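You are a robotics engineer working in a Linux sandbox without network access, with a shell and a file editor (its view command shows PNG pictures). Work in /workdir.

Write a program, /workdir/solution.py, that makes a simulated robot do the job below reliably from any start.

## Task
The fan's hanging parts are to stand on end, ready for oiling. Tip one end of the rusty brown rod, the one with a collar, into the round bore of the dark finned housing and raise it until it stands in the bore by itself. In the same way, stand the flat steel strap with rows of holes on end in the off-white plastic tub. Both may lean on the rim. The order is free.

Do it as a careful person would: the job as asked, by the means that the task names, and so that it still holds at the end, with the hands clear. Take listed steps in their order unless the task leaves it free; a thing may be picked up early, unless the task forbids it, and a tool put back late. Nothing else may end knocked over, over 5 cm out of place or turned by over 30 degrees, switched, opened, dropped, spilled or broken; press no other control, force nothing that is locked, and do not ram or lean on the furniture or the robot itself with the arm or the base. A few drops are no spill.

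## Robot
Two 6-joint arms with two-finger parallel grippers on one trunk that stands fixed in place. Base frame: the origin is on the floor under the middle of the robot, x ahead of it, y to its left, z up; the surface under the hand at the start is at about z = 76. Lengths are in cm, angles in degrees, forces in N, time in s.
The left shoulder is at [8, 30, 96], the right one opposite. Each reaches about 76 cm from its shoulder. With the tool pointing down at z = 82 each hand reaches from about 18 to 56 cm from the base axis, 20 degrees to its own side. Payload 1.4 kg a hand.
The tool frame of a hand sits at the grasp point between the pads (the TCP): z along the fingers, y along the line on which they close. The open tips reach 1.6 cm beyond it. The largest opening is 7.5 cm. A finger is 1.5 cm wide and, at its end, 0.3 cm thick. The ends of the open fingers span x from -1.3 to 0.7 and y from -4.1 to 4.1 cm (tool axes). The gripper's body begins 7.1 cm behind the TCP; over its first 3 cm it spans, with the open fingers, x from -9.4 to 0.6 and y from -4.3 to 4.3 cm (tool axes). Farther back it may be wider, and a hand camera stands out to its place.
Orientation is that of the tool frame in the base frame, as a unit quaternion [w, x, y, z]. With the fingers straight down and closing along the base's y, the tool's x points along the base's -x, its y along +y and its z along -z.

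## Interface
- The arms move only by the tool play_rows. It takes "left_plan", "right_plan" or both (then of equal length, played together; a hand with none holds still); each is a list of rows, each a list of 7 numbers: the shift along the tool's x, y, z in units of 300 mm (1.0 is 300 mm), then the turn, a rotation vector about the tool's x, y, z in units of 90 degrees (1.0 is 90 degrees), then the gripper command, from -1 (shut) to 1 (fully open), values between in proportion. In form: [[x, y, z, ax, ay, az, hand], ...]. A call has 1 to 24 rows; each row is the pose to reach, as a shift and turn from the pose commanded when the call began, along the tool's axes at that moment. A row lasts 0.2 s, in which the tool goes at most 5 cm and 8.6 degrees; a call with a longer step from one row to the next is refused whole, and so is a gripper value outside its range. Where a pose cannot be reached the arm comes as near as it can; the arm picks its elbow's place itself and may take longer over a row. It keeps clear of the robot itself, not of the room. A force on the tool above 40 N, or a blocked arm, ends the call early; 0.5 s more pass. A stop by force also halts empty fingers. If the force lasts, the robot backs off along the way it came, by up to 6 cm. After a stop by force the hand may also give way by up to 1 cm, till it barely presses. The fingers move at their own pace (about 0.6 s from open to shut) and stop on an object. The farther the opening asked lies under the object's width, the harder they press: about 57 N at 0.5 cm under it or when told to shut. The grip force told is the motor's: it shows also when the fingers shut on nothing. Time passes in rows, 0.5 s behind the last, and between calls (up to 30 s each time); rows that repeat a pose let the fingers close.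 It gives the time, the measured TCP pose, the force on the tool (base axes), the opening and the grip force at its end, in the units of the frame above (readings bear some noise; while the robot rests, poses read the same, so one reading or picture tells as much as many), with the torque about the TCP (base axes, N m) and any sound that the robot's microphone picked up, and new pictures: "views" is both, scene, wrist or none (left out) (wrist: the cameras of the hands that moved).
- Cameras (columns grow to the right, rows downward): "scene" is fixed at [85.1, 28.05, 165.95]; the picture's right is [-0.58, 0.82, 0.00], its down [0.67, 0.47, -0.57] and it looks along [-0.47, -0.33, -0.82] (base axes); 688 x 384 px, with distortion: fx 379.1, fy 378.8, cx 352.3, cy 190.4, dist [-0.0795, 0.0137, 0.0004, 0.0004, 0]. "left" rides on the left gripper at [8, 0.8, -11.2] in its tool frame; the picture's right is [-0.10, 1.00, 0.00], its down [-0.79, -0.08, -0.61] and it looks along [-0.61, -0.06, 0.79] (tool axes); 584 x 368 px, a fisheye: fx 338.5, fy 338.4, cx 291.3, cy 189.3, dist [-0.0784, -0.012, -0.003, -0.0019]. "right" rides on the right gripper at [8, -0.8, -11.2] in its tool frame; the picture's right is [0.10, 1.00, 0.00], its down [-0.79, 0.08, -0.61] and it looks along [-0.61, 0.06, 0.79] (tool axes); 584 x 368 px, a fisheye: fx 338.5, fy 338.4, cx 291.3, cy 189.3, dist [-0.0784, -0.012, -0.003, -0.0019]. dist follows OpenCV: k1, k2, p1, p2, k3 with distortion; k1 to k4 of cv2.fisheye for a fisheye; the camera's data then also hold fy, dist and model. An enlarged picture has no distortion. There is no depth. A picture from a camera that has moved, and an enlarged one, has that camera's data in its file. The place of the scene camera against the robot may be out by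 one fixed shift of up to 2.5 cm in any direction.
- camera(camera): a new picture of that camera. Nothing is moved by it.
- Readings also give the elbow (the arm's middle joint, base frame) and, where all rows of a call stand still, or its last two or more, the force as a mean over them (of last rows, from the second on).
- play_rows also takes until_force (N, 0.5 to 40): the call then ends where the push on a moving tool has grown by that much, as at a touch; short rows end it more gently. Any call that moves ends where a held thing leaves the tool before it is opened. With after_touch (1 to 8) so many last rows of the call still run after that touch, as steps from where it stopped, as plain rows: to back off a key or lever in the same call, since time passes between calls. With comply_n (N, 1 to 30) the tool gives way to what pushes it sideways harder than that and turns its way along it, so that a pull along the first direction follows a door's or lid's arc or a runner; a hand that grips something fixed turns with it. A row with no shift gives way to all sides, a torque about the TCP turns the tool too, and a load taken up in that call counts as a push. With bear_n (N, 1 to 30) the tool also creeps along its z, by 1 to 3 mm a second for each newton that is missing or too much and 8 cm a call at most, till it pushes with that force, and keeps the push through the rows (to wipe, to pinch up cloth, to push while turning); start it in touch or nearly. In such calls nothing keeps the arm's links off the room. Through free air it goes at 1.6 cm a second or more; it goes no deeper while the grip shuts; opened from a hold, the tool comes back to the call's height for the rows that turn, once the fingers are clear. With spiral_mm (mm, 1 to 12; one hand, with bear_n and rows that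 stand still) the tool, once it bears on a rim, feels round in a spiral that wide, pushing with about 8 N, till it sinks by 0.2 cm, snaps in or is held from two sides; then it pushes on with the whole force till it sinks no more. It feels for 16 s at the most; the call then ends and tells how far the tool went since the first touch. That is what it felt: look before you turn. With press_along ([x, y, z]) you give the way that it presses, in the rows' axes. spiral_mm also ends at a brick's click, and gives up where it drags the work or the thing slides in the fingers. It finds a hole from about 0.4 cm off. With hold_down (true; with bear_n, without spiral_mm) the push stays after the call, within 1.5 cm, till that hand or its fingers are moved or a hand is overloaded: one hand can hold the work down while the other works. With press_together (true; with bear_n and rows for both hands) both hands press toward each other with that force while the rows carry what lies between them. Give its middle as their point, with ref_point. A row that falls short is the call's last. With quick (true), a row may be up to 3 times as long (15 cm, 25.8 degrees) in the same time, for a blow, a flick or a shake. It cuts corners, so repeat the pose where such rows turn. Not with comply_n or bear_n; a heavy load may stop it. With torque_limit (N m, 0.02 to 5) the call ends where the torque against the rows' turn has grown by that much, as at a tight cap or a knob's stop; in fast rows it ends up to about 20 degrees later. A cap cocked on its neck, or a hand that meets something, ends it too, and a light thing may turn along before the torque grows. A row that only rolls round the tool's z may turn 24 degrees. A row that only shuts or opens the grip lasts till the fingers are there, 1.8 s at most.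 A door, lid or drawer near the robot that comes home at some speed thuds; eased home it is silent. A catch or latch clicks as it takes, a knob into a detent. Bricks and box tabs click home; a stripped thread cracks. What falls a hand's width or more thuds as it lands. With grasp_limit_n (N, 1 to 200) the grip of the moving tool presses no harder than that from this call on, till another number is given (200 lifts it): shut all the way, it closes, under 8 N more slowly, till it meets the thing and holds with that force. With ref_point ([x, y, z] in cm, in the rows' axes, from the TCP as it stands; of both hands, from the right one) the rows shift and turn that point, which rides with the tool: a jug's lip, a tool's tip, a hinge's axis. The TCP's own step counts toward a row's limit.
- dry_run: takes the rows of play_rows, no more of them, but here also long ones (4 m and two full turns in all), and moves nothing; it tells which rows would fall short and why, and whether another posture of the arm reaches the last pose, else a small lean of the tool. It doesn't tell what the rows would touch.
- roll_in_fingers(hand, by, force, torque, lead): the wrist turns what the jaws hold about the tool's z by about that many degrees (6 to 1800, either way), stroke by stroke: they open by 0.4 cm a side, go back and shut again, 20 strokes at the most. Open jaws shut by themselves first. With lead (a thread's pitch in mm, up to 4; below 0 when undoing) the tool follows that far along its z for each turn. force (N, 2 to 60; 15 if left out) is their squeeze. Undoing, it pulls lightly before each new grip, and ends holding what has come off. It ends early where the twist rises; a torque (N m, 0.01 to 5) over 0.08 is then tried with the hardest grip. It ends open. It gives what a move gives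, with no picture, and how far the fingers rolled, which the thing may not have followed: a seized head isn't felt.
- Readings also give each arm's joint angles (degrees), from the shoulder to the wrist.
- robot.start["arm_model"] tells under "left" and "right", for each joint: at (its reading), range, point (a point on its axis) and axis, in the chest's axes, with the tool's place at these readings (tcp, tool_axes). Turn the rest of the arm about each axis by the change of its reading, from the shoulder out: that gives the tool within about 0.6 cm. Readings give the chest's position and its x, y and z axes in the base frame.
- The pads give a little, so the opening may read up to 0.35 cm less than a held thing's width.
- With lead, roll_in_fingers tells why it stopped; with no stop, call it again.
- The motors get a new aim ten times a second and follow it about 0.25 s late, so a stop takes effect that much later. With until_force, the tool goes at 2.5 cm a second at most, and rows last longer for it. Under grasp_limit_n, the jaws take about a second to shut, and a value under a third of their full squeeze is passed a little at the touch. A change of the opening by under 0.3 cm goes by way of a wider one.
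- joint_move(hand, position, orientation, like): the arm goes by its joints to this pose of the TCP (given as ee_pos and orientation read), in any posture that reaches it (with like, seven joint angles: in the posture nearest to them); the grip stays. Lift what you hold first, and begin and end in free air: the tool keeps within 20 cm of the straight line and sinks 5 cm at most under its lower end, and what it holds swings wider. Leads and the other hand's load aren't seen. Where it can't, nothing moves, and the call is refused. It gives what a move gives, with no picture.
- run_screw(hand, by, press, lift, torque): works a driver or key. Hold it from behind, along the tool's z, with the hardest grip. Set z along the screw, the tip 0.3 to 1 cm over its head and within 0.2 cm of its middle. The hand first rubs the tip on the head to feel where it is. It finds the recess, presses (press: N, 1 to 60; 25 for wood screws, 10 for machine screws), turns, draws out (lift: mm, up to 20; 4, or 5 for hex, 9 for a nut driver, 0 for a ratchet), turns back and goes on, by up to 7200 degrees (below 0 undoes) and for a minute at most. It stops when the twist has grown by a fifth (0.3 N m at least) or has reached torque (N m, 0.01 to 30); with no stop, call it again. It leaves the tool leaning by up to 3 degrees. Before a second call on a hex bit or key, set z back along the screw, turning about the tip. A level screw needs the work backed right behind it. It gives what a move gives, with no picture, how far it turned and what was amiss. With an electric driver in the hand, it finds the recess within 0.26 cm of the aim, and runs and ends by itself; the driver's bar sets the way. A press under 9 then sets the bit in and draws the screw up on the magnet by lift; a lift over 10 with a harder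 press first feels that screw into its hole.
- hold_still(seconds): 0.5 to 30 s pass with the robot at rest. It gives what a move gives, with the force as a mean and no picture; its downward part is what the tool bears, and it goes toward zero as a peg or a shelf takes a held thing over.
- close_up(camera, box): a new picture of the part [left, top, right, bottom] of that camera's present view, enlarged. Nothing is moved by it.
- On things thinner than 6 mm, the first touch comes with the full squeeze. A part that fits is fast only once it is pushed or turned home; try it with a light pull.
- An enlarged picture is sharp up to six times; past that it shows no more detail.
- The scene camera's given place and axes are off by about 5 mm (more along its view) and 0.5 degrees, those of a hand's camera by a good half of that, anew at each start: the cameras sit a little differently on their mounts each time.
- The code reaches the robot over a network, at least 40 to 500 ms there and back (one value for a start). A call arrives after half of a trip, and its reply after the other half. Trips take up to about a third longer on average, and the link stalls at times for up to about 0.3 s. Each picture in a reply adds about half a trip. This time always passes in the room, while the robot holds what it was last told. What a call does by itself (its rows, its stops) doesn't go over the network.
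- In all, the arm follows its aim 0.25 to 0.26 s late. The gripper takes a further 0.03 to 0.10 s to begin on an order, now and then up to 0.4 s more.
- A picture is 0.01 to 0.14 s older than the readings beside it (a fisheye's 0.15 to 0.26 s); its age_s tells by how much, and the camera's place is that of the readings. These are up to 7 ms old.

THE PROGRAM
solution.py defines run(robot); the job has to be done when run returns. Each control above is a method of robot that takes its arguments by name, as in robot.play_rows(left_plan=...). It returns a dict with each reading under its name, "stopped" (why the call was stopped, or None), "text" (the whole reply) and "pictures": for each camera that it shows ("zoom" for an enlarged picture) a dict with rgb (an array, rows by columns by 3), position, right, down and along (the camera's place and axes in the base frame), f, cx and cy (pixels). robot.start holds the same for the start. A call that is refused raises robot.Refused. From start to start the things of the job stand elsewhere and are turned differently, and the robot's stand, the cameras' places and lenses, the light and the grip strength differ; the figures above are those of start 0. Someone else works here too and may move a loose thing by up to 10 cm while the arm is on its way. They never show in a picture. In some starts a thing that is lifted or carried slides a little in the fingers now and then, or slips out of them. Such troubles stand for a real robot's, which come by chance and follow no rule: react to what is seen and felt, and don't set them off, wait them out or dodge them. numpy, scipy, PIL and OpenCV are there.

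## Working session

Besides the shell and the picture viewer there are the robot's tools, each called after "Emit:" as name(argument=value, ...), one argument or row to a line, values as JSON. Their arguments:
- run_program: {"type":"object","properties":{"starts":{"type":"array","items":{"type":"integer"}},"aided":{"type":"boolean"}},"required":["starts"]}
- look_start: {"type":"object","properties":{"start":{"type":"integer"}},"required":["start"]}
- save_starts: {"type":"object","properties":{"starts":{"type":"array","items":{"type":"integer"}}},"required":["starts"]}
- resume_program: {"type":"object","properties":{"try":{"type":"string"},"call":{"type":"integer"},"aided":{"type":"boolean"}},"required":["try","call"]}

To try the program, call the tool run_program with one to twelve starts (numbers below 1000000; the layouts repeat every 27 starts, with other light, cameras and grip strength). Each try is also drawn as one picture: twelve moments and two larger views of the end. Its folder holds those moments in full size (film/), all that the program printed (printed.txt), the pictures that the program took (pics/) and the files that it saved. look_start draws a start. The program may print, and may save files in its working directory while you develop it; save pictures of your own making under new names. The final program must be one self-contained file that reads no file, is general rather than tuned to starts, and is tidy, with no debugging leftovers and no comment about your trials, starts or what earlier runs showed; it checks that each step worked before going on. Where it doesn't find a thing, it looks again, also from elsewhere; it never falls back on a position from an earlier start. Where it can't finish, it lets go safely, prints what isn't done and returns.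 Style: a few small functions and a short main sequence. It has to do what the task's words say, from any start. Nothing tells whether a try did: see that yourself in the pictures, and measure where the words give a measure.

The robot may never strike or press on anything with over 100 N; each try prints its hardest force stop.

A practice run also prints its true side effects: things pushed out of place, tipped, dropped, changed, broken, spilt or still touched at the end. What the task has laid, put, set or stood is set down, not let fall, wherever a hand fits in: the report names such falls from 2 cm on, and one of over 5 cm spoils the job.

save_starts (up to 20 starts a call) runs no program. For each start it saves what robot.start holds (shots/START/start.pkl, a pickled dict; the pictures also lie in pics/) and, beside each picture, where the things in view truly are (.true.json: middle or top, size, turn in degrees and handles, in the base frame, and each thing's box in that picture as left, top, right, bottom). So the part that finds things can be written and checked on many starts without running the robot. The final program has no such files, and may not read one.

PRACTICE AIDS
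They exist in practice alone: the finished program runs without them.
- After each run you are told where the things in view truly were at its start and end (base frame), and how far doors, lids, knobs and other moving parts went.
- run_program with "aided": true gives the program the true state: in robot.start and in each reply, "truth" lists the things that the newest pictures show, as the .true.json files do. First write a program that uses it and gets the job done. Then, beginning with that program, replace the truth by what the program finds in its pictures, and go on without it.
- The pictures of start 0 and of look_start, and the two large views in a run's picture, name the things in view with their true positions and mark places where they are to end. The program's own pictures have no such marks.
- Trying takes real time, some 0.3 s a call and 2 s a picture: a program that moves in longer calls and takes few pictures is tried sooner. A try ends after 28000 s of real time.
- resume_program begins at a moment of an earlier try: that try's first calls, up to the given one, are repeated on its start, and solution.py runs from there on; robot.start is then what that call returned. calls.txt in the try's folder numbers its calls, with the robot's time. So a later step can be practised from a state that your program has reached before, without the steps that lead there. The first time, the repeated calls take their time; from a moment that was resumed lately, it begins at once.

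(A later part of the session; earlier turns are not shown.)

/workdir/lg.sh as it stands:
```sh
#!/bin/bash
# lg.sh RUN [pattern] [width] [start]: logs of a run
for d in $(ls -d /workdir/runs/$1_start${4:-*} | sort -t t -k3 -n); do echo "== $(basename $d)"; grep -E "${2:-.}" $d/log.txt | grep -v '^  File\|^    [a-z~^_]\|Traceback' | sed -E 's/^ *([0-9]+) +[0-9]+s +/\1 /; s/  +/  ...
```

```bash
cd /workdir; ./lg.sh 027 'PLAN|PRINT|STOPPED|END|swung|released|HOVER|Error|TEXT|STANDING|look housing' 170
```

```text
== 027_start2
46 STANDING strap NEG n3 1.00 
46 PLAN strap take 0.9 l turn0 off4.7 side-0 pitch22 STAND (2s)
71 swung strap -2.6
76 swung strap -3.5
76 HOVER face136 lean0 tilt24/10 cost 0.7 l w 4.36 g 51 F [-1.1 1.3 0.3] lag [0.2 0.4 -1.3] q4 3.0/2.0
101 released l w 6.86 g 0 F [3.4 -5.1 -3.4] lag [0.2 -0. -0.7] TRUE [49.6 -28.2 83.3] yaw 46.0 tilt 102 z [76.4, 90.1]
112 STANDING strap n3 1.00 TRUE [49.6 -28.2 83.3] yaw 46.0 tilt 102 z [76.4, 90.1]
119 STANDING rod NEG n3 1.00 
119 PLAN rod take 0.0 r turn180 off1 side-0 pitch0 SLIDE -> [30.6 -6.3 77.4] hd 56 tilt -0 (10s)
149 released r w 5.34 g 0 F [0.7 -0.4 -1.5] lag [0.1 -0.4 -0.6] TRUE [29.9 -4.3 77.3] yaw -122.0 tilt 30 z [74.9, 79.7]
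149 PLAN rod take 0.0 l turn0 off3 side-0 pitch0 STAND (3s)
171 swung rod -2.3
175 look housing 0.32 moved None [77.3 -0.2 89.5] hd 0 tilt -0 TRUE [77. 1.5 75.9] yaw 90.0 tilt None z None
176 swung rod 8.9
180 look housing 0.58 moved 0.3 [77.3 -0.5 89.5] hd 0 tilt -0 matches 232 TRUE [77. 1.5 75.9] yaw 90.0 tilt None z None
183 look housing 0.31 moved None [77.3 -0.5 89.5] hd 0 tilt -0 TRUE [77. 1.5 75.9] yaw 90.0 tilt None z None
184 swung rod -2.3
184 HOVER face157 lean0 tilt22/9 cost 0.3 l w 2.20 g 51 F [7.1 -2.5 -3.3] lag [0.8 0. -5.6] q4 6.1/6.5
211 released l w 4.80 g 0 F [6.9 -2.6 -3.7] lag [0.1 -0.1 -0.7] TRUE [73.4 3.6 91.2] yaw 150.0 tilt 98 z [75.9, 106.5]
221 STANDING rod n3 1.00 TRUE [73.4 3.6 91.2] yaw 150.0 tilt 98 z [75.9, 106.5]
225 PRINT Done: the strap in the tub.
225 PRINT Done: the rod in the housing.
225 END rss 483 MB
== 027_start3
47 STANDING strap NEG n3 1.00 
47 PLAN strap take 0.0 l turn180 off3.5 side-0 pitch0 SLIDE -> [18.6 51.1 76.4] hd 17 tilt -0 (3s)
56 PLAN strap take 1.2 l turn180 off4.7 side-0 pitch12 SLIDE -> [19.9 50.8 76.4] hd 10 tilt -0 (3s)
73 TEXT left hand out of reach, approached as far as the arm can: row 1 (row 1: the arm would meet the robot's body; short by 0.6 cm and 1.0 degrees)
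77 TEXT left hand out of reach, approached as far as the arm can: row 1 (row 1: the arm would meet the robot's body; short by 0.4 cm and 0.0 degrees)
82 TEXT left hand out of reach, approached as far as the arm can: row 1 (row 1: the arm would meet the robot's body; short by 0.7 cm and 1.0 degrees)
86 TEXT left hand out of reach, approached as far as the arm can: row 1 (row 1: the arm would meet the robot's body; short by 0.4 cm and 0.0 degrees)
90 TEXT left hand out of reach, approached as far as the arm can: row 1 (row 1: the arm would meet the robot's body; short by 0.3 cm and 0.0 degrees)
94 TEXT left hand out of reach, approached as far as the arm can: row 1 (row 1: the arm would meet the robot's body; short by 0.4 cm and 0.0 degrees)
98 TEXT left hand out of reach, approached as far as the arm can: row 1 (row 1: the arm would meet the robot's body; short by 0.4 cm and 0.0 degrees)
102 TEXT left hand out of reach, approached as far as the arm can: row 1 (row 1: the arm would meet the robot's body; short by 0.3 cm and 0.0 degrees)
106 TEXT left hand out of reach, approached as far as the arm can: row 1 (row 1: the arm would meet the robot's body; short by 0.4 cm and 1.0 degrees)
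111 TEXT left hand out of reach, approached as far as the arm can: row 1 (row 1: the arm would meet the robot's body; short by 0.7 cm and 1.0 degrees)
115 TEXT left hand out of reach, approached as far as the arm can: row 1 (row 1: the arm would meet the robot's body; short by 0.4 cm and 0.0 degrees)
119 TEXT left hand out of reach, approached as far as the arm can: row 1 (row 1: the arm would meet the robot's body; short by 0.3 cm and 0.0 degrees)
123 TEXT left hand out of reach, approached as far as the arm can: row 1 (row 1: the arm would meet the robot's body; short by 0.5 cm and 0.0 degrees)
127 TEXT left hand out of reach, approached as far as the arm can: row 1 (row 1: the arm would meet the robot's body; short by 0.7 cm and 1.0 degrees)
131 TEXT left hand out of reach, approached as far as the arm can: row 1 (row 1: the arm would meet the robot's body; short by 0.3 cm and 0.0 degrees)
136 TEXT left hand out of reach, approached as far as the arm can: row 1 (row 1: the arm would meet the robot's body; short by 0.7 cm and 1.0 degrees)
141 TEXT left hand out of reach, approached as far as the arm can: row 1 (row 1: the arm would meet the robot's body; short by 0.7 cm and 1.0 degrees)
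146 TEXT left hand out of reach, approached as far as the arm can: row 1 (row 1: the arm would meet the robot's body; short by 0.7 cm and 1.0 degrees)
150 TEXT left hand out of reach, approached as far as the arm can: row 1 (row 1: the arm would meet the robot's body; short by 0.3 cm and 0.0 degrees)
154 TEXT left hand out of reach, approached as far as the arm can: row 1 (row 1: the arm would meet the robot's body; short by 0.4 cm and 0.0 degrees)
158 TEXT left hand out of reach, approached as far as the arm can: row 1 (row 1: the arm would meet the robot's body; short by 0.4 cm and 0.0 degrees)
163 TEXT left hand out of reach, approached as far as the arm can: row 1 (row 1: the arm would meet the robot's body; short by 0.7 cm and 1.0 degrees)
167 TEXT left hand out of reach, approached as far as the arm can: row 1 (row 1: the arm would meet the robot's body; short by 0.3 cm and 0.0 degrees)
171 TEXT left hand out of reach, approached as far as the arm can: row 1 (row 1: the arm would meet the robot's body; short by 0.4 cm and 0.0 degrees)
176 TEXT left hand out of reach, approached as far as the arm can: row 1 (row 1: the arm would meet the robot's body; short by 0.7 cm and 1.0 degrees)
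180 TEXT left hand out of reach, approached as far as the arm can: row 1 (row 1: the arm would meet the robot's body; short by 0.3 cm and 0.0 degrees)
185 TEXT left hand out of reach, approached as far as the arm can: row 1 (row 1: the arm would meet the robot's body; short by 0.7 cm and 1.0 degrees)
190 TEXT left hand out of reach, approached as far as the arm can: row 1 (row 1: the arm would meet the robot's body; short by 0.7 cm and 1.0 degrees)
194 TEXT left hand out of reach, approached as far as the arm can: row 1 (row 1: the arm would meet the robot's body; short by 0.3 cm and 0.0 degrees)
198 TEXT left hand out of reach, approached as far as the arm can: row 1 (row 1: the arm would meet the robot's body; short by 0.3 cm and 0.0 degrees)
202 TEXT left hand out of reach, approached as far as the arm can: row 1 (row 1: the arm would meet the robot's body; short by 0.4 cm and 0.0 degrees)
206 TEXT left hand out of reach, approached as far as the arm can: row 1 (row 1: the arm would meet the robot's body; short by 0.3 cm and 0.0 degrees)
211 TEXT left hand out of reach, approached as far as the arm can: row 1 (row 1: the arm would meet the robot's body; short by 0.7 cm and 1.0 degrees)
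215 TEXT left hand out of reach, approached as far as the arm can: row 1 (row 1: the arm would meet the robot's body; short by 0.3 cm and 0.0 degrees)
219 TEXT left hand out of reach, approached as far as the arm can: row 1 (row 1: the arm would meet the robot's body; short by 0.3 cm and 0.0 degrees)
223 TEXT left hand out of reach, approached as far as the arm can: row 1 (row 1: the arm would meet the robot's body; short by 0.3 cm and 0.0 degrees)
227 TEXT left hand out of reach, approached as far as the arm can: row 1 (row 1: the arm would meet the robot's body; short by 0.4 cm and 0.0 degrees)
232 TEXT left hand out of reach, approached as far as the arm can: row 1 (row 1: the arm would meet the robot's body; short by 0.7 cm and 1.0 degrees)
236 TEXT left hand out of reach, approached as far as the arm can: row 1 (row 1: the arm would meet the robot's body; short by 0.4 cm and 0.0 degrees)
240 TEXT left hand out of reach, approached as far as the arm can: row 1 (row 1: the arm would meet the robot's body; short by 0.4 cm and 0.0 degrees)
245 TEXT left hand out of reach, approached as far as the arm can: row 1 (row 1: the arm would meet the robot's body; short by 0.7 cm and 1.0 degrees)
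249 TEXT left hand out of reach, approached as far as the arm can: row 1 (row 1: the arm would meet the robot's body; short by 0.3 cm and 0.0 degrees)
253 TEXT left hand out of reach, approached as far as the arm can: row 1 (row 1: the arm would meet the robot's body; short by 0.4 cm and 0.0 degrees)
258 TEXT left hand out of reach, approached as far as the arm can: row 1 (row 1: the arm would meet the robot's body; short by 0.6 cm and 1.0 degrees)
262 TEXT left hand out of reach, approached as far as the arm can: row 1 (row 1: the arm would meet the robot's body; short by 0.4 cm and 0.0 degrees)
267 TEXT left hand out of reach, approached as far as the arm can: row 1 (row 1: the arm would meet the robot's body; short by 0.7 cm and 1.0 degrees)
272 TEXT left hand out of reach, approached as far as the arm can: row 1 (row 1: the arm would meet the robot's body; short by 0.6 cm and 1.0 degrees)
276 TEXT left hand out of reach, approached as far as the arm can: row 1 (row 1: the arm would meet the robot's body; short by 0.5 cm and 0.0 degrees)
280 TEXT left hand out of reach, approached as far as the arm can: row 1 (row 1: the arm would meet the robot's body; short by 0.4 cm and 0.0 degrees)
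285 TEXT left hand out of reach, approached as far as the arm can: row 1 (row 1: the arm would meet the robot's body; short by 0.7 cm and 1.0 degrees)
289 TEXT left hand out of reach, approached as far as the arm can: row 1 (row 1: the arm would meet the robot's body; short by 0.4 cm and 0.0 degrees)
293 TEXT left hand out of reach, approached as far as the arm can: row 1 (row 1: the arm would meet the robot's body; short by 0.3 cm and 0.0 degrees)
298 TEXT left hand out of reach, approached as far as the arm can: row 1 (row 1: the arm would meet the robot's body; short by 0.7 cm and 1.0 degrees)
302 TEXT left hand out of reach, approached as far as the arm can: row 1 (row 1: the arm would meet the robot's body; short by 0.4 cm and 0.0 degrees)
307 TEXT left hand out of reach, approached as far as the arm can: row 1 (row 1: the arm would meet the robot's body; short by 0.7 cm and 1.0 degrees)
312 TEXT left hand out of reach, approached as far as the arm can: row 1 (row 1: the arm would meet the robot's body; short by 0.7 cm and 1.0 degrees)
316 TEXT left hand out of reach, approached as far as the arm can: row 1 (row 1: the arm would meet the robot's body; short by 0.3 cm and 0.0 degrees)
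320 TEXT left hand out of reach, approached as far as the arm can: row 1 (row 1: the arm would meet the robot's body; short by 0.4 cm and 0.0 degrees)
325 TEXT left hand out of reach, approached as far as the arm can: row 1 (row 1: the arm would meet the robot's body; short by 0.7 cm and 1.0 degrees)
330 TEXT left hand out of reach, approached as far as the arm can: row 1 (row 1: the arm would meet the robot's body; short by 0.7 cm and 1.0 degrees)
334 TEXT left hand out of reach, approached as far as the arm can: row 1 (row 1: the arm would meet the robot's body; short by 0.4 cm and 0.0 degrees)
338 TEXT left hand out of reach, approached as far as the arm can: row 1 (row 1: the arm would meet the robot's body; short by 0.3 cm and 0.0 degrees)
343 TEXT left hand out of reach, approached as far as the arm can: row 1 (row 1: the arm would meet the robot's body; short by 0.6 cm and 1.0 degrees)
347 TEXT left hand out of reach, approached as far as the arm can: row 1 (row 1: the arm would meet the robot's body; short by 0.4 cm and 0.0 degrees)
351 TEXT left hand out of reach, approached as far as the arm can: row 1 (row 1: the arm would meet the robot's body; short by 0.3 cm and 0.0 degrees)
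356 TEXT left hand out of reach, approached as far as the arm can: row 1 (row 1: the arm would meet the robot's body; short by 0.7 cm and 1.0 degrees)
361 TEXT left hand out of reach, approached as far as the arm can: row 1 (row 1: the arm would meet the robot's body; short by 0.7 cm and 1.0 degrees)
365 TEXT left hand out of reach, approached as far as the arm can: row 1 (row 1: the arm would meet the robot's body; short by 0.4 cm and 0.0 degrees)
370 TEXT left hand out of reach, approached as far as the arm can: row 1 (row 1: the arm would meet the robot's body; short by 0.6 cm and 1.0 degrees)
375 TEXT left hand out of reach, approached as far as the arm can: row 1 (row 1: the arm would meet the robot's body; short by 0.7 cm and 1.0 degrees)
380 TEXT left hand out of reach, approached as far as the arm can: row 1 (row 1: the arm would meet the robot's body; short by 0.6 cm and 1.0 degrees)
385 TEXT left hand out of reach, approached as far as the arm can: row 1 (row 1: the arm would meet the robot's body; short by 0.6 cm and 1.0 degrees)
390 TEXT left hand out of reach, approached as far as the arm can: row 1 (row 1: the arm would meet the robot's body; short by 0.7 cm and 1.0 degrees)
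395 TEXT left hand out of reach, approached as far as the arm can: row 1 (row 1: the arm would meet the robot's body; short by 0.6 cm and 1.0 degrees)
400 TEXT left hand out of reach, approached as far as the arm can: row 1 (row 1: the arm would meet the robot's body; short by 0.6 cm and 1.0 degrees)
405 TEXT left hand out of reach, approached as far as the arm can: row 1 (row 1: the arm would meet the robot's body; short by 0.6 cm and 1.0 degrees)
410 TEXT left hand out of reach, approached as far as the arm can: row 1 (row 1: the arm would meet the robot's body; short by 0.7 cm and 1.0 degrees)
415 TEXT left hand out of reach, approached as far as the arm can: row 1 (row 1: the arm would meet the robot's body; short by 0.6 cm and 1.0 degrees)
420 TEXT left hand out of reach, approached as far as the arm can: row 1 (row 1: the arm would meet the robot's body; short by 0.7 cm and 1.0 degrees)
425 TEXT left hand out of reach, approached as far as the arm can: row 1 (row 1: the arm would meet the robot's body; short by 0.6 cm and 1.0 degrees)
429 TEXT left hand out of reach, approached as far as the arm can: row 1 (row 1: the arm would meet the robot's body; short by 0.3 cm and 0.0 degrees)
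434 TEXT left hand out of reach, approached as far as the arm can: row 1 (row 1: the arm would meet the robot's body; short by 0.5 cm and 0.0 degrees)
439 TEXT left hand out of reach, approached as far as the arm can: row 1 (row 1: the arm would meet the robot's body; short by 0.7 cm and 1.0 degrees)
444 TEXT left hand out of reach, approached as far as the arm can: row 1 (row 1: the arm would meet the robot's body; short by 0.6 cm and 1.0 degrees)
449 TEXT left hand out of reach, approached as far as the arm can: row 1 (row 1: the arm would meet the robot's body; short by 0.7 cm and 1.0 degrees)
454 TEXT left hand out of reach, approached as far as the arm can: row 1 (row 1: the arm would meet the robot's body; short by 0.6 cm and 1.0 degrees)
459 TEXT left hand out of reach, approached as far as the arm can: row 1 (row 1: the arm would meet the robot's body; short by 0.7 cm and 1.0 degrees)
464 TEXT left hand out of reach, approached as far as the arm can: row 1 (row 1: the arm would meet the robot's body; short by 0.6 cm and 1.0 degrees)
< truncated lines 118-202 >
...eet the robot's body; short by 0.6 cm and 1.0 degrees)
885 TEXT left hand out of reach, approached as far as the arm can: row 1 (row 1: the arm would meet the robot's body; short by 0.6 cm and 1.0 degrees)
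890 TEXT left hand out of reach, approached as far as the arm can: row 1 (row 1: the arm would meet the robot's body; short by 0.5 cm and 1.0 degrees)
895 TEXT left hand out of reach, approached as far as the arm can: row 1 (row 1: the arm would meet the robot's body; short by 0.6 cm and 1.0 degrees)
900 TEXT left hand out of reach, approached as far as the arm can: row 1 (row 1: the arm would meet the robot's body; short by 0.6 cm and 1.0 degrees)
905 TEXT left hand out of reach, approached as far as the arm can: row 1 (row 1: the arm would meet the robot's body; short by 0.7 cm and 1.0 degrees)
910 TEXT left hand out of reach, approached as far as the arm can: row 1 (row 1: the arm would meet the robot's body; short by 0.7 cm and 1.0 degrees)
915 TEXT left hand out of reach, approached as far as the arm can: row 1 (row 1: the arm would meet the robot's body; short by 0.6 cm and 1.0 degrees)
920 TEXT left hand out of reach, approached as far as the arm can: row 1 (row 1: the arm would meet the robot's body; short by 0.5 cm and 0.0 degrees)
925 TEXT left hand out of reach, approached as far as the arm can: row 1 (row 1: the arm would meet the robot's body; short by 0.6 cm and 1.0 degrees)
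930 TEXT left hand out of reach, approached as far as the arm can: row 1 (row 1: the arm would meet the robot's body; short by 0.6 cm and 1.0 degrees)
935 TEXT left hand out of reach, approached as far as the arm can: row 1 (row 1: the arm would meet the robot's body; short by 0.6 cm and 0.0 degrees)
940 TEXT left hand out of reach, approached as far as the arm can: row 1 (row 1: the arm would meet the robot's body; short by 0.7 cm and 1.0 degrees)
945 TEXT left hand out of reach, approached as far as the arm can: row 1 (row 1: the arm would meet the robot's body; short by 0.6 cm and 1.0 degrees)
950 TEXT left hand out of reach, approached as far as the arm can: row 1 (row 1: the arm would meet the robot's body; short by 0.6 cm and 1.0 degrees)
955 TEXT left hand out of reach, approached as far as the arm can: row 1 (row 1: the arm would meet the robot's body; short by 0.6 cm and 1.0 degrees)
960 TEXT left hand out of reach, approached as far as the arm can: row 1 (row 1: the arm would meet the robot's body; short by 0.6 cm and 1.0 degrees)
965 TEXT left hand out of reach, approached as far as the arm can: row 1 (row 1: the arm would meet the robot's body; short by 0.5 cm and 0.0 degrees)
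970 TEXT left hand out of reach, approached as far as the arm can: row 1 (row 1: the arm would meet the robot's body; short by 0.7 cm and 1.0 degrees)
975 TEXT left hand out of reach, approached as far as the arm can: row 1 (row 1: the arm would meet the robot's body; short by 0.7 cm and 1.0 degrees)
980 TEXT left hand out of reach, approached as far as the arm can: row 1 (row 1: the arm would meet the robot's body; short by 0.7 cm and 1.0 degrees)
985 TEXT left hand out of reach, approached as far as the arm can: row 1 (row 1: the arm would meet the robot's body; short by 0.6 cm and 1.0 degrees)
990 TEXT left hand out of reach, approached as far as the arm can: row 1 (row 1: the arm would meet the robot's body; short by 0.6 cm and 1.0 degrees)
995 TEXT left hand out of reach, approached as far as the arm can: row 1 (row 1: the arm would meet the robot's body; short by 0.7 cm and 1.0 degrees)
1000 TEXT left hand out of reach, approached as far as the arm can: row 1 (row 1: the arm would meet the robot's body; short by 0.7 cm and 1.0 degrees)
1005 TEXT left hand out of reach, approached as far as the arm can: row 1 (row 1: the arm would meet the robot's body; short by 0.7 cm and 1.0 degrees)
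1010 TEXT left hand out of reach, approached as far as the arm can: row 1 (row 1: the arm would meet the robot's body; short by 0.5 cm and 1.0 degrees)
1015 TEXT left hand out of reach, approached as far as the arm can: row 1 (row 1: the arm would meet the robot's body; short by 0.6 cm and 1.0 degrees)
1020 TEXT left hand out of reach, approached as far as the arm can: row 1 (row 1: the arm would meet the robot's body; short by 0.6 cm and 1.0 degrees)
1025 TEXT left hand out of reach, approached as far as the arm can: row 1 (row 1: the arm would meet the robot's body; short by 0.6 cm and 1.0 degrees)
1030 TEXT left hand out of reach, approached as far as the arm can: row 1 (row 1: the arm would meet the robot's body; short by 0.7 cm and 1.0 degrees)
1035 TEXT left hand out of reach, approached as far as the arm can: row 1 (row 1: the arm would meet the robot's body; short by 0.5 cm and 1.0 degrees)
1040 TEXT left hand out of reach, approached as far as the arm can: row 1 (row 1: the arm would meet the robot's body; short by 0.6 cm and 1.0 degrees)
1045 TEXT left hand out of reach, approached as far as the arm can: row 1 (row 1: the arm would meet the robot's body; short by 0.5 cm and 1.0 degrees)
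1050 TEXT left hand out of reach, approached as far as the arm can: row 1 (row 1: the arm would meet the robot's body; short by 0.5 cm and 1.0 degrees)
1055 TEXT left hand out of reach, approached as far as the arm can: row 1 (row 1: the arm would meet the robot's body; short by 0.6 cm and 1.0 degrees)
1060 TEXT left hand out of reach, approached as far as the arm can: row 1 (row 1: the arm would meet the robot's body; short by 0.6 cm and 1.0 degrees)
1065 TEXT left hand out of reach, approached as far as the arm can: row 1 (row 1: the arm would meet the robot's body; short by 0.6 cm and 1.0 degrees)
1070 TEXT left hand out of reach, approached as far as the arm can: row 1 (row 1: the arm would meet the robot's body; short by 0.6 cm and 1.0 degrees)
1075 TEXT left hand out of reach, approached as far as the arm can: row 1 (row 1: the arm would meet the robot's body; short by 0.6 cm and 1.0 degrees)
1080 TEXT left hand out of reach, approached as far as the arm can: row 1 (row 1: the arm would meet the robot's body; short by 0.4 cm and 0.0 degrees)
1085 TEXT left hand out of reach, approached as far as the arm can: row 1 (row 1: the arm would meet the robot's body; short by 0.6 cm and 1.0 degrees)
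1090 TEXT left hand out of reach, approached as far as the arm can: row 1 (row 1: the arm would meet the robot's body; short by 0.5 cm and 0.0 degrees)
1095 TEXT left hand out of reach, approached as far as the arm can: row 1 (row 1: the arm would meet the robot's body; short by 0.6 cm and 1.0 degrees)
1100 TEXT left hand out of reach, approached as far as the arm can: row 1 (row 1: the arm would meet the robot's body; short by 0.6 cm and 1.0 degrees)
1105 TEXT left hand out of reach, approached as far as the arm can: row 1 (row 1: the arm would meet the robot's body; short by 0.6 cm and 0.0 degrees)
1110 TEXT left hand out of reach, approached as far as the arm can: row 1 (row 1: the arm would meet the robot's body; short by 0.6 cm and 1.0 degrees)
1115 TEXT left hand out of reach, approached as far as the arm can: row 1 (row 1: the arm would meet the robot's body; short by 0.5 cm and 1.0 degrees)
1120 TEXT left hand out of reach, approached as far as the arm can: row 1 (row 1: the arm would meet the robot's body; short by 0.5 cm and 0.0 degrees)
1125 TEXT left hand out of reach, approached as far as the arm can: row 1 (row 1: the arm would meet the robot's body; short by 0.5 cm and 0.0 degrees)
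1130 TEXT left hand out of reach, approached as far as the arm can: row 1 (row 1: the arm would meet the robot's body; short by 0.6 cm and 1.0 degrees)
1135 TEXT left hand out of reach, approached as far as the arm can: row 1 (row 1: the arm would meet the robot's body; short by 0.6 cm and 1.0 degrees)
1140 TEXT left hand out of reach, approached as far as the arm can: row 1 (row 1: the arm would meet the robot's body; short by 0.6 cm and 1.0 degrees)
1145 TEXT left hand out of reach, approached as far as the arm can: row 1 (row 1: the arm would meet the robot's body; short by 0.6 cm and 1.0 degrees)
1150 TEXT left hand out of reach, approached as far as the arm can: row 1 (row 1: the arm would meet the robot's body; short by 0.4 cm and 0.0 degrees)
1155 TEXT left hand out of reach, approached as far as the arm can: row 1 (row 1: the arm would meet the robot's body; short by 0.6 cm and 1.0 degrees)
1160 TEXT left hand out of reach, approached as far as the arm can: row 1 (row 1: the arm would meet the robot's body; short by 0.6 cm and 1.0 degrees)
1165 TEXT left hand out of reach, approached as far as the arm can: row 1 (row 1: the arm would meet the robot's body; short by 0.6 cm and 1.0 degrees)
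1170 TEXT left hand out of reach, approached as far as the arm can: row 1 (row 1: the arm would meet the robot's body; short by 0.5 cm and 1.0 degrees)
1175 TEXT left hand out of reach, approached as far as the arm can: row 1 (row 1: the arm would meet the robot's body; short by 0.3 cm and 0.0 degrees)
1180 TEXT left hand out of reach, approached as far as the arm can: row 1 (row 1: the arm would meet the robot's body; short by 0.6 cm and 1.0 degrees)
1185 TEXT left hand out of reach, approached as far as the arm can: row 1 (row 1: the arm would meet the robot's body; short by 0.6 cm and 1.0 degrees)
1190 TEXT left hand out of reach, approached as far as the arm can: row 1 (row 1: the arm would meet the robot's body; short by 0.6 cm and 1.0 degrees)
1195 TEXT left hand out of reach, approached as far as the arm can: row 1 (row 1: the arm would meet the robot's body; short by 0.6 cm and 0.0 degrees)
1200 TEXT left hand out of reach, approached as far as the arm can: row 1 (row 1: the arm would meet the robot's body; short by 0.6 cm and 1.0 degrees)
1205 TEXT left hand out of reach, approached as far as the arm can: row 1 (row 1: the arm would meet the robot's body; short by 0.6 cm and 1.0 degrees)
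1210 TEXT left hand out of reach, approached as far as the arm can: row 1 (row 1: the arm would meet the robot's body; short by 0.4 cm and 0.0 degrees)
1215 TEXT left hand out of reach, approached as far as the arm can: row 1 (row 1: the arm would meet the robot's body; short by 0.5 cm and 1.0 degrees)
1220 TEXT left hand out of reach, approached as far as the arm can: row 1 (row 1: the arm would meet the robot's body; short by 0.6 cm and 1.0 degrees)
1225 TEXT left hand out of reach, approached as far as the arm can: row 1 (row 1: the arm would meet the robot's body; short by 0.5 cm and 1.0 degrees)
1230 TEXT left hand out of reach, approached as far as the arm can: row 1 (row 1: the arm would meet the robot's body; short by 0.5 cm and 0.0 degrees)
1235 TEXT left hand out of reach, approached as far as the arm can: row 1 (row 1: the arm would meet the robot's body; short by 0.6 cm and 0.0 degrees)
1240 TEXT left hand out of reach, approached as far as the arm can: row 1 (row 1: the arm would meet the robot's body; short by 0.5 cm and 0.0 degrees)
1245 TEXT left hand out of reach, approached as far as the arm can: row 1 (row 1: the arm would meet the robot's body; short by 0.6 cm and 1.0 degrees)
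1250 TEXT left hand out of reach, approached as far as the arm can: row 1 (row 1: the arm would meet the robot's body; short by 0.6 cm and 0.0 degrees)
1255 TEXT left hand out of reach, approached as far as the arm can: row 1 (row 1: the arm would meet the robot's body; short by 0.6 cm and 1.0 degrees)
1260 TEXT left hand out of reach, approached as far as the arm can: row 1 (row 1: the arm would meet the robot's body; short by 0.5 cm and 0.0 degrees)
1265 TEXT left hand out of reach, approached as far as the arm can: row 1 (row 1: the arm would meet the robot's body; short by 0.6 cm and 1.0 degrees)
1283 released l w 7.04 g 0 F [-1.2 1.7 -2.7] lag [-0.2 0.1 -0.2] TRUE [18.3 51. 76.2] yaw 102.0 tilt 0 z [76.0, 76.4]
1283 PLAN strap take 0.0 l turn180 off4.7 side-0 pitch12 STAND (2s)
1304 swung strap -5.4
1308 swung strap 4.9
1308 HOVER face165 lean180 tilt10/10 cost 0.6 l w 4.35 g 52 F [0.9 1.3 2.4] lag [-0.4 0.4 -0.8] q4 3.1/1.6
1333 released l w 6.81 g 0 F [5.8 -2.1 -2.9] lag [0.4 0.1 0.5] TRUE [57. 17.2 83.4] yaw 77.0 tilt 90 z [76.4, 90.4]
1342 STANDING strap n3 1.00 TRUE [57. 17.2 83.4] yaw 77.0 tilt 90 z [76.4, 90.4]
1349 STANDING rod NEG n3 1.00 
1349 PLAN rod take 0.0 l turn0 off3 side-0 pitch0 STAND (5s)
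1372 swung rod -2.7
1379 look housing 0.26 moved None [51.8 58.3 89.5] hd 0 tilt -0 
1380 swung rod -1.3
1387 look housing 0.75 moved 0.6 [51.2 57.9 89.5] hd 0 tilt -0 matches 70 
1393 look housing 0.17 moved None [51.2 57.9 89.5] hd 0 tilt -0 
1394 swung rod 8.1
1399 look housing 0.76 moved 0.2 [51.4 58. 89.5] hd 0 tilt -0 
1400 swung rod -2.3
1400 HOVER face-158 lean90 tilt9/9 cost 0.1 l w 2.22 g 45 F [0.3 0.1 -6. ] lag [-0.2 0.1 -4.9] q4 6.1/5.9
1427 released l w 4.82 g 0 F [4.3 0.9 -0.8] lag [0.3 0.2 0.4] TRUE [47.4 56. 89.9] yaw -133.0 tilt 116 z [75.6, 104.1]
1435 STANDING rod n3 1.00 TRUE [47.4 56. 89.9] yaw -133.0 tilt 116 z [75.6, 104.1]
1439 PRINT Done: the strap in the tub.
1439 PRINT Done: the rod in the housing.
1439 END rss 478 MB
== 027_start4
48 STANDING strap NEG n3 1.00 
48 PLAN strap take 1.6 l turn180 off4.7 side-0 pitch12 STAND (4s)
72 swung strap -1.8
76 swung strap 7.8
76 HOVER face125 lean0 tilt10/10 cost 0.6 l w 4.32 g 51 F [-0.4 1. 0.3] lag [0.1 0.4 -1.3] q4 3.1/2.1
103 released l w 6.83 g 0 F [2.1 -5.2 -2.8] lag [-0.1 -0.1 -0.6] TRUE [47.9 -28.3 83.3] yaw -147.0 tilt 101 z [76.4, 90.2]
114 STANDING strap n3 1.00 TRUE [47.9 -28.3 83.3] yaw -147.0 tilt 101 z [76.4, 90.2]
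124 STANDING rod NEG n3 1.00 
124 PLAN rod take 3.3 r turn0 off3 side-0 pitch12 STAND (5s)
148 swung rod 0.8
154 look housing 0.48 moved 0.3 [76.1 1.8 89.5] hd 0 tilt -0 
155 swung rod 2.7
155 HOVER face-165 lean45 tilt22/9 cost 0.4 r w 2.35 g 52 F [-13.5 -5.8 -7.7] lag [0.6 0.1 -6.1] q4 6.0/6.6
159 STOPPED play_rows stopped in row 5 (right hand): the arm was blocked
162 STOPPED play_rows stopped in row 5 (right hand): the arm was blocked
163 PRINT stopped in row 5 (right hand): the arm was blocked
181 released r w 5.40 g 0 F [0. 1.4 -2.4] lag [-0.4 0.1 -0.4] TRUE [32.5 -25.2 77.3] yaw -107.0 tilt 30 z [74.9, 79.7]
220 PLAN rod take 0.1 r turn0 off1 side-0 pitch24 STAND (5s)
240 swung rod 3.8
244 look housing 0.65 moved 0.1 [59.4 -3.3 89.5] hd 0 tilt -0 TRUE [60.3 -3.6 75.9] yaw 92.0 tilt None z None
245 swung rod 11.7
250 look housing 0.73 moved 0.2 [59.6 -3.3 89.5] hd 0 tilt -0 
251 swung rod -0.7
251 HOVER face-163 lean0 tilt9/9 cost 1.5 r w 2.19 g 52 F [-1.3 -0.7 -3.9] lag [-0.9 -0.2 -4. ] q4 4.8/5.1
282 released r w 4.81 g 0 F [5.4 2.3 0.9] lag [0.3 0.1 0.1] TRUE [58.1 -4.2 91.2] yaw -134.0 tilt 90 z [76.0, 106.3]
289 STANDING rod n3 1.00 TRUE [58.1 -4.2 91.2] yaw -134.0 tilt 90 z [76.0, 106.3]
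293 PRINT Done: the strap in the tub.
293 PRINT Done: the rod in the housing.
293 END rss 443 MB
```

```bash
cd /workdir; cat > lg.sh <<'EOF'
#!/bin/bash
# lg.sh RUN [pattern] [width] [start]: logs of a run (at most 3 TEXT lines and 70 lines a start)
for d in $(ls -d /workdir/runs/$1_start${4:-*} | sort -t t -k3 -n); do echo "== $(basename $d)"; grep -E "${2:-.}" $d/log.txt | grep -v '^  File\|^    [a-z~^_]\|Traceback' | awk '/TEXT/{n++; if(n>3) next} {print}' | sed -E 's/^ *([0-9]+) +[0-9]+s +/\1 /; s/  +/ /g; s/\[ /[/g; s/; the commanded pose is now the measured one//; s/out of reach, approached as far as the arm can: //' | cut -c1-${3:-260} | head -70; done
EOF
./lg.sh 027 'lifted|before sink|sink ->.*load|swung' 230 | grep -v "^$" | cut -c1-230 | sed -E 's/ g [0-9]+ F \[[^]]*\] lag \[[^]]*\]//'; sed -n 154,166p runs/027_start4/calls.txt | tr '\n' ';'
```

```text
== 027_start2
71 swung strap -2.6
71 lifted l w 4.36 q4 -0.2/0.1 | load [52.9 16.8 83.7] hd 46 tilt 1 TRUE [51.6 18. 83.8] yaw -43.0 tilt 3 z [83.2, 84.3]
76 swung strap -3.5
78 before sink l w 4.36 q4 3.4/2.0 | load [50.2 -30.7 96.1] hd -44 tilt 66 TRUE [50.4 -29.1 95.7] yaw 48.0 tilt 114 z [89.2, 102.3]
97 sink -> 0.3 l w 4.36 q4 -0.9/1.8 | load [49.2 -29.9 83.6] hd -44 tilt 79 TRUE [49.5 -28.3 83.3] yaw 48.0 tilt 101 z [76.4, 90.3]
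171 swung rod -2.3
171 lifted l w 2.20 q4 -1.2/-1.5 | load [29.9 -5.3 83.9] hd 56 tilt -0 TRUE [29.4 -4.5 83.9] yaw -121.0 tilt 20 z [81.7, 86.1]
176 swung rod 8.9
184 swung rod -2.3
186 before sink l w 2.20 q4 6.2/6.5 | load [71.9 1.7 108.8] hd -23 tilt 68 TRUE [71.8 3.9 107.5] yaw 159.0 tilt 109 z [92.5, 122.4]
207 sink -> 1.9 l w 2.20 q4 -0.7/6.2 | load [73.9 1. 92.9] hd -24 tilt 79 TRUE [73.4 3.3 91.2] yaw 157.0 tilt 98 z [75.9, 106.5]
== 027_start3
1304 swung strap -5.4
1304 lifted l w 4.36 q4 -1.2/-1.1 | load [19.7 50.8 84.9] hd -169 tilt -6 TRUE [18. 50.9 84.5] yaw 102.0 tilt 1 z [84.2, 84.8]
1308 swung strap 4.9
1310 before sink l w 4.35 q4 3.1/1.6 | load [53.7 16.7 96.5] hd 167 tilt 80 TRUE [53.4 17.8 96.3] yaw 77.0 tilt 89 z [89.3, 103.3]
1329 sink -> 0.1 l w 4.35 q4 -1.5/1.7 | load [57.1 15.9 83.4] hd 165 tilt 81 TRUE [56.9 17.1 83.4] yaw 77.0 tilt 90 z [76.4, 90.4]
1372 swung rod -2.7
1372 lifted l w 2.32 q4 -2.6/-2.2 | load [37.7 9.7 84.3] hd 143 tilt -0 TRUE [36.1 10.6 84.2] yaw -36.0 tilt 4 z [81.5, 86.9]
1380 swung rod -1.3
1394 swung rod 8.1
1400 swung rod -2.3
1403 before sink l w 2.20 q4 6.1/5.8 | load [52.1 55.8 109.5] hd 114 tilt 81 TRUE [50.7 57. 107.9] yaw -92.0 tilt 97 z [92.5, 123.2]
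1423 sink -> 2.1 l w 2.20 q4 -0.6/6.0 | load [53.2 54.7 93.1] hd 98 tilt 81 TRUE [52. 56. 91.2] yaw -100.0 tilt 99 z [75.8, 106.5]
== 027_start4
72 swung strap -1.8
72 lifted l w 4.33 q4 -1.1/-0.4 | load [50.4 21.8 84.7] hd 91 tilt 0 TRUE [51.4 21.6 84.5] yaw -178.0 tilt 2 z [84.3, 84.8]
76 swung strap 7.8
80 before sink l w 4.32 q4 1.4/2.0 | load [48.4 -30.8 96.8] hd -54 tilt 80 TRUE [49.4 -30.8 96.1] yaw -147.0 tilt 100 z [89.1, 103.0]
99 sink -> 0.5 l w 4.32 q4 -1.4/2.0 | load [46.7 -28.5 83.8] hd -56 tilt 79 TRUE [47.9 -28.3 83.3] yaw -147.0 tilt 101 z [76.4, 90.2]
148 swung rod 0.8
148 lifted r w 2.35 q4 -2.1/-1.6 | load [32.3 -25.3 85.4] hd 111 tilt 1 TRUE [33. -25.5 85.3] yaw -69.0 tilt 2 z [83.4, 87.3]
155 swung rod 2.7
158 before sink r w 2.35 q4 5.5/6.5 | load [73.2 -3. 108.7] hd 59 tilt 68 TRUE [73.8 -3.4 107.4] yaw -119.0 tilt 104 z [92.4, 122.4]
167 before sink r w 2.36 q4 1.0/0.4 | load [33.2 -25.1 85.7] hd 73 tilt 0 TRUE [33.8 -25. 84.3] yaw -108.0 tilt 19 z [77.8, 90.8]
177 sink -> 0.5 r w 2.20 q4 10.3/0.2 | load [32.7 -25. 77.9] hd 73 tilt -0 TRUE [33.3 -24.7 78.1] yaw -107.0 tilt 21 z [75.0, 81.2]
240 swung rod 3.8
240 lifted r w 2.19 q4 -0.6/-0.1 | load [31.2 -25.2 86.2] hd 74 tilt 3 TRUE [32. -25.5 85.9] yaw -106.0 tilt 22 z [82.5, 89.4]
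245 swung rod 11.7
251 swung rod -0.7
253 before sink r w 2.19 q4 4.5/5.1 | load [57.4 -3.9 109.7] hd 19 tilt 81 TRUE [58.2 -3.8 108.6] yaw -163.0 tilt 94 z [93.3, 123.8]
278 sink -> 1.3 r w 2.19 q4 -2.6/5.1 | load [56. -4.4 92.3] hd 18 tilt 80 TRUE [56.8 -4.5 91.2] yaw -164.0 tilt 95 z [75.9, 106.5]
154 433.9 s camera;155 434.5 s camera;156 437.1 s play_rows;157 439.0 s play_rows;158 439.5 s camera;159 442.1 s play_rows;160 443.3 s joint_move;161 445.4 s play_rows;162 447.8 s play_rows;163 448.9 s joint_move;164 454.6 s play_rows;165 459.5 s play_rows;166 462.1 s play_rows;
```

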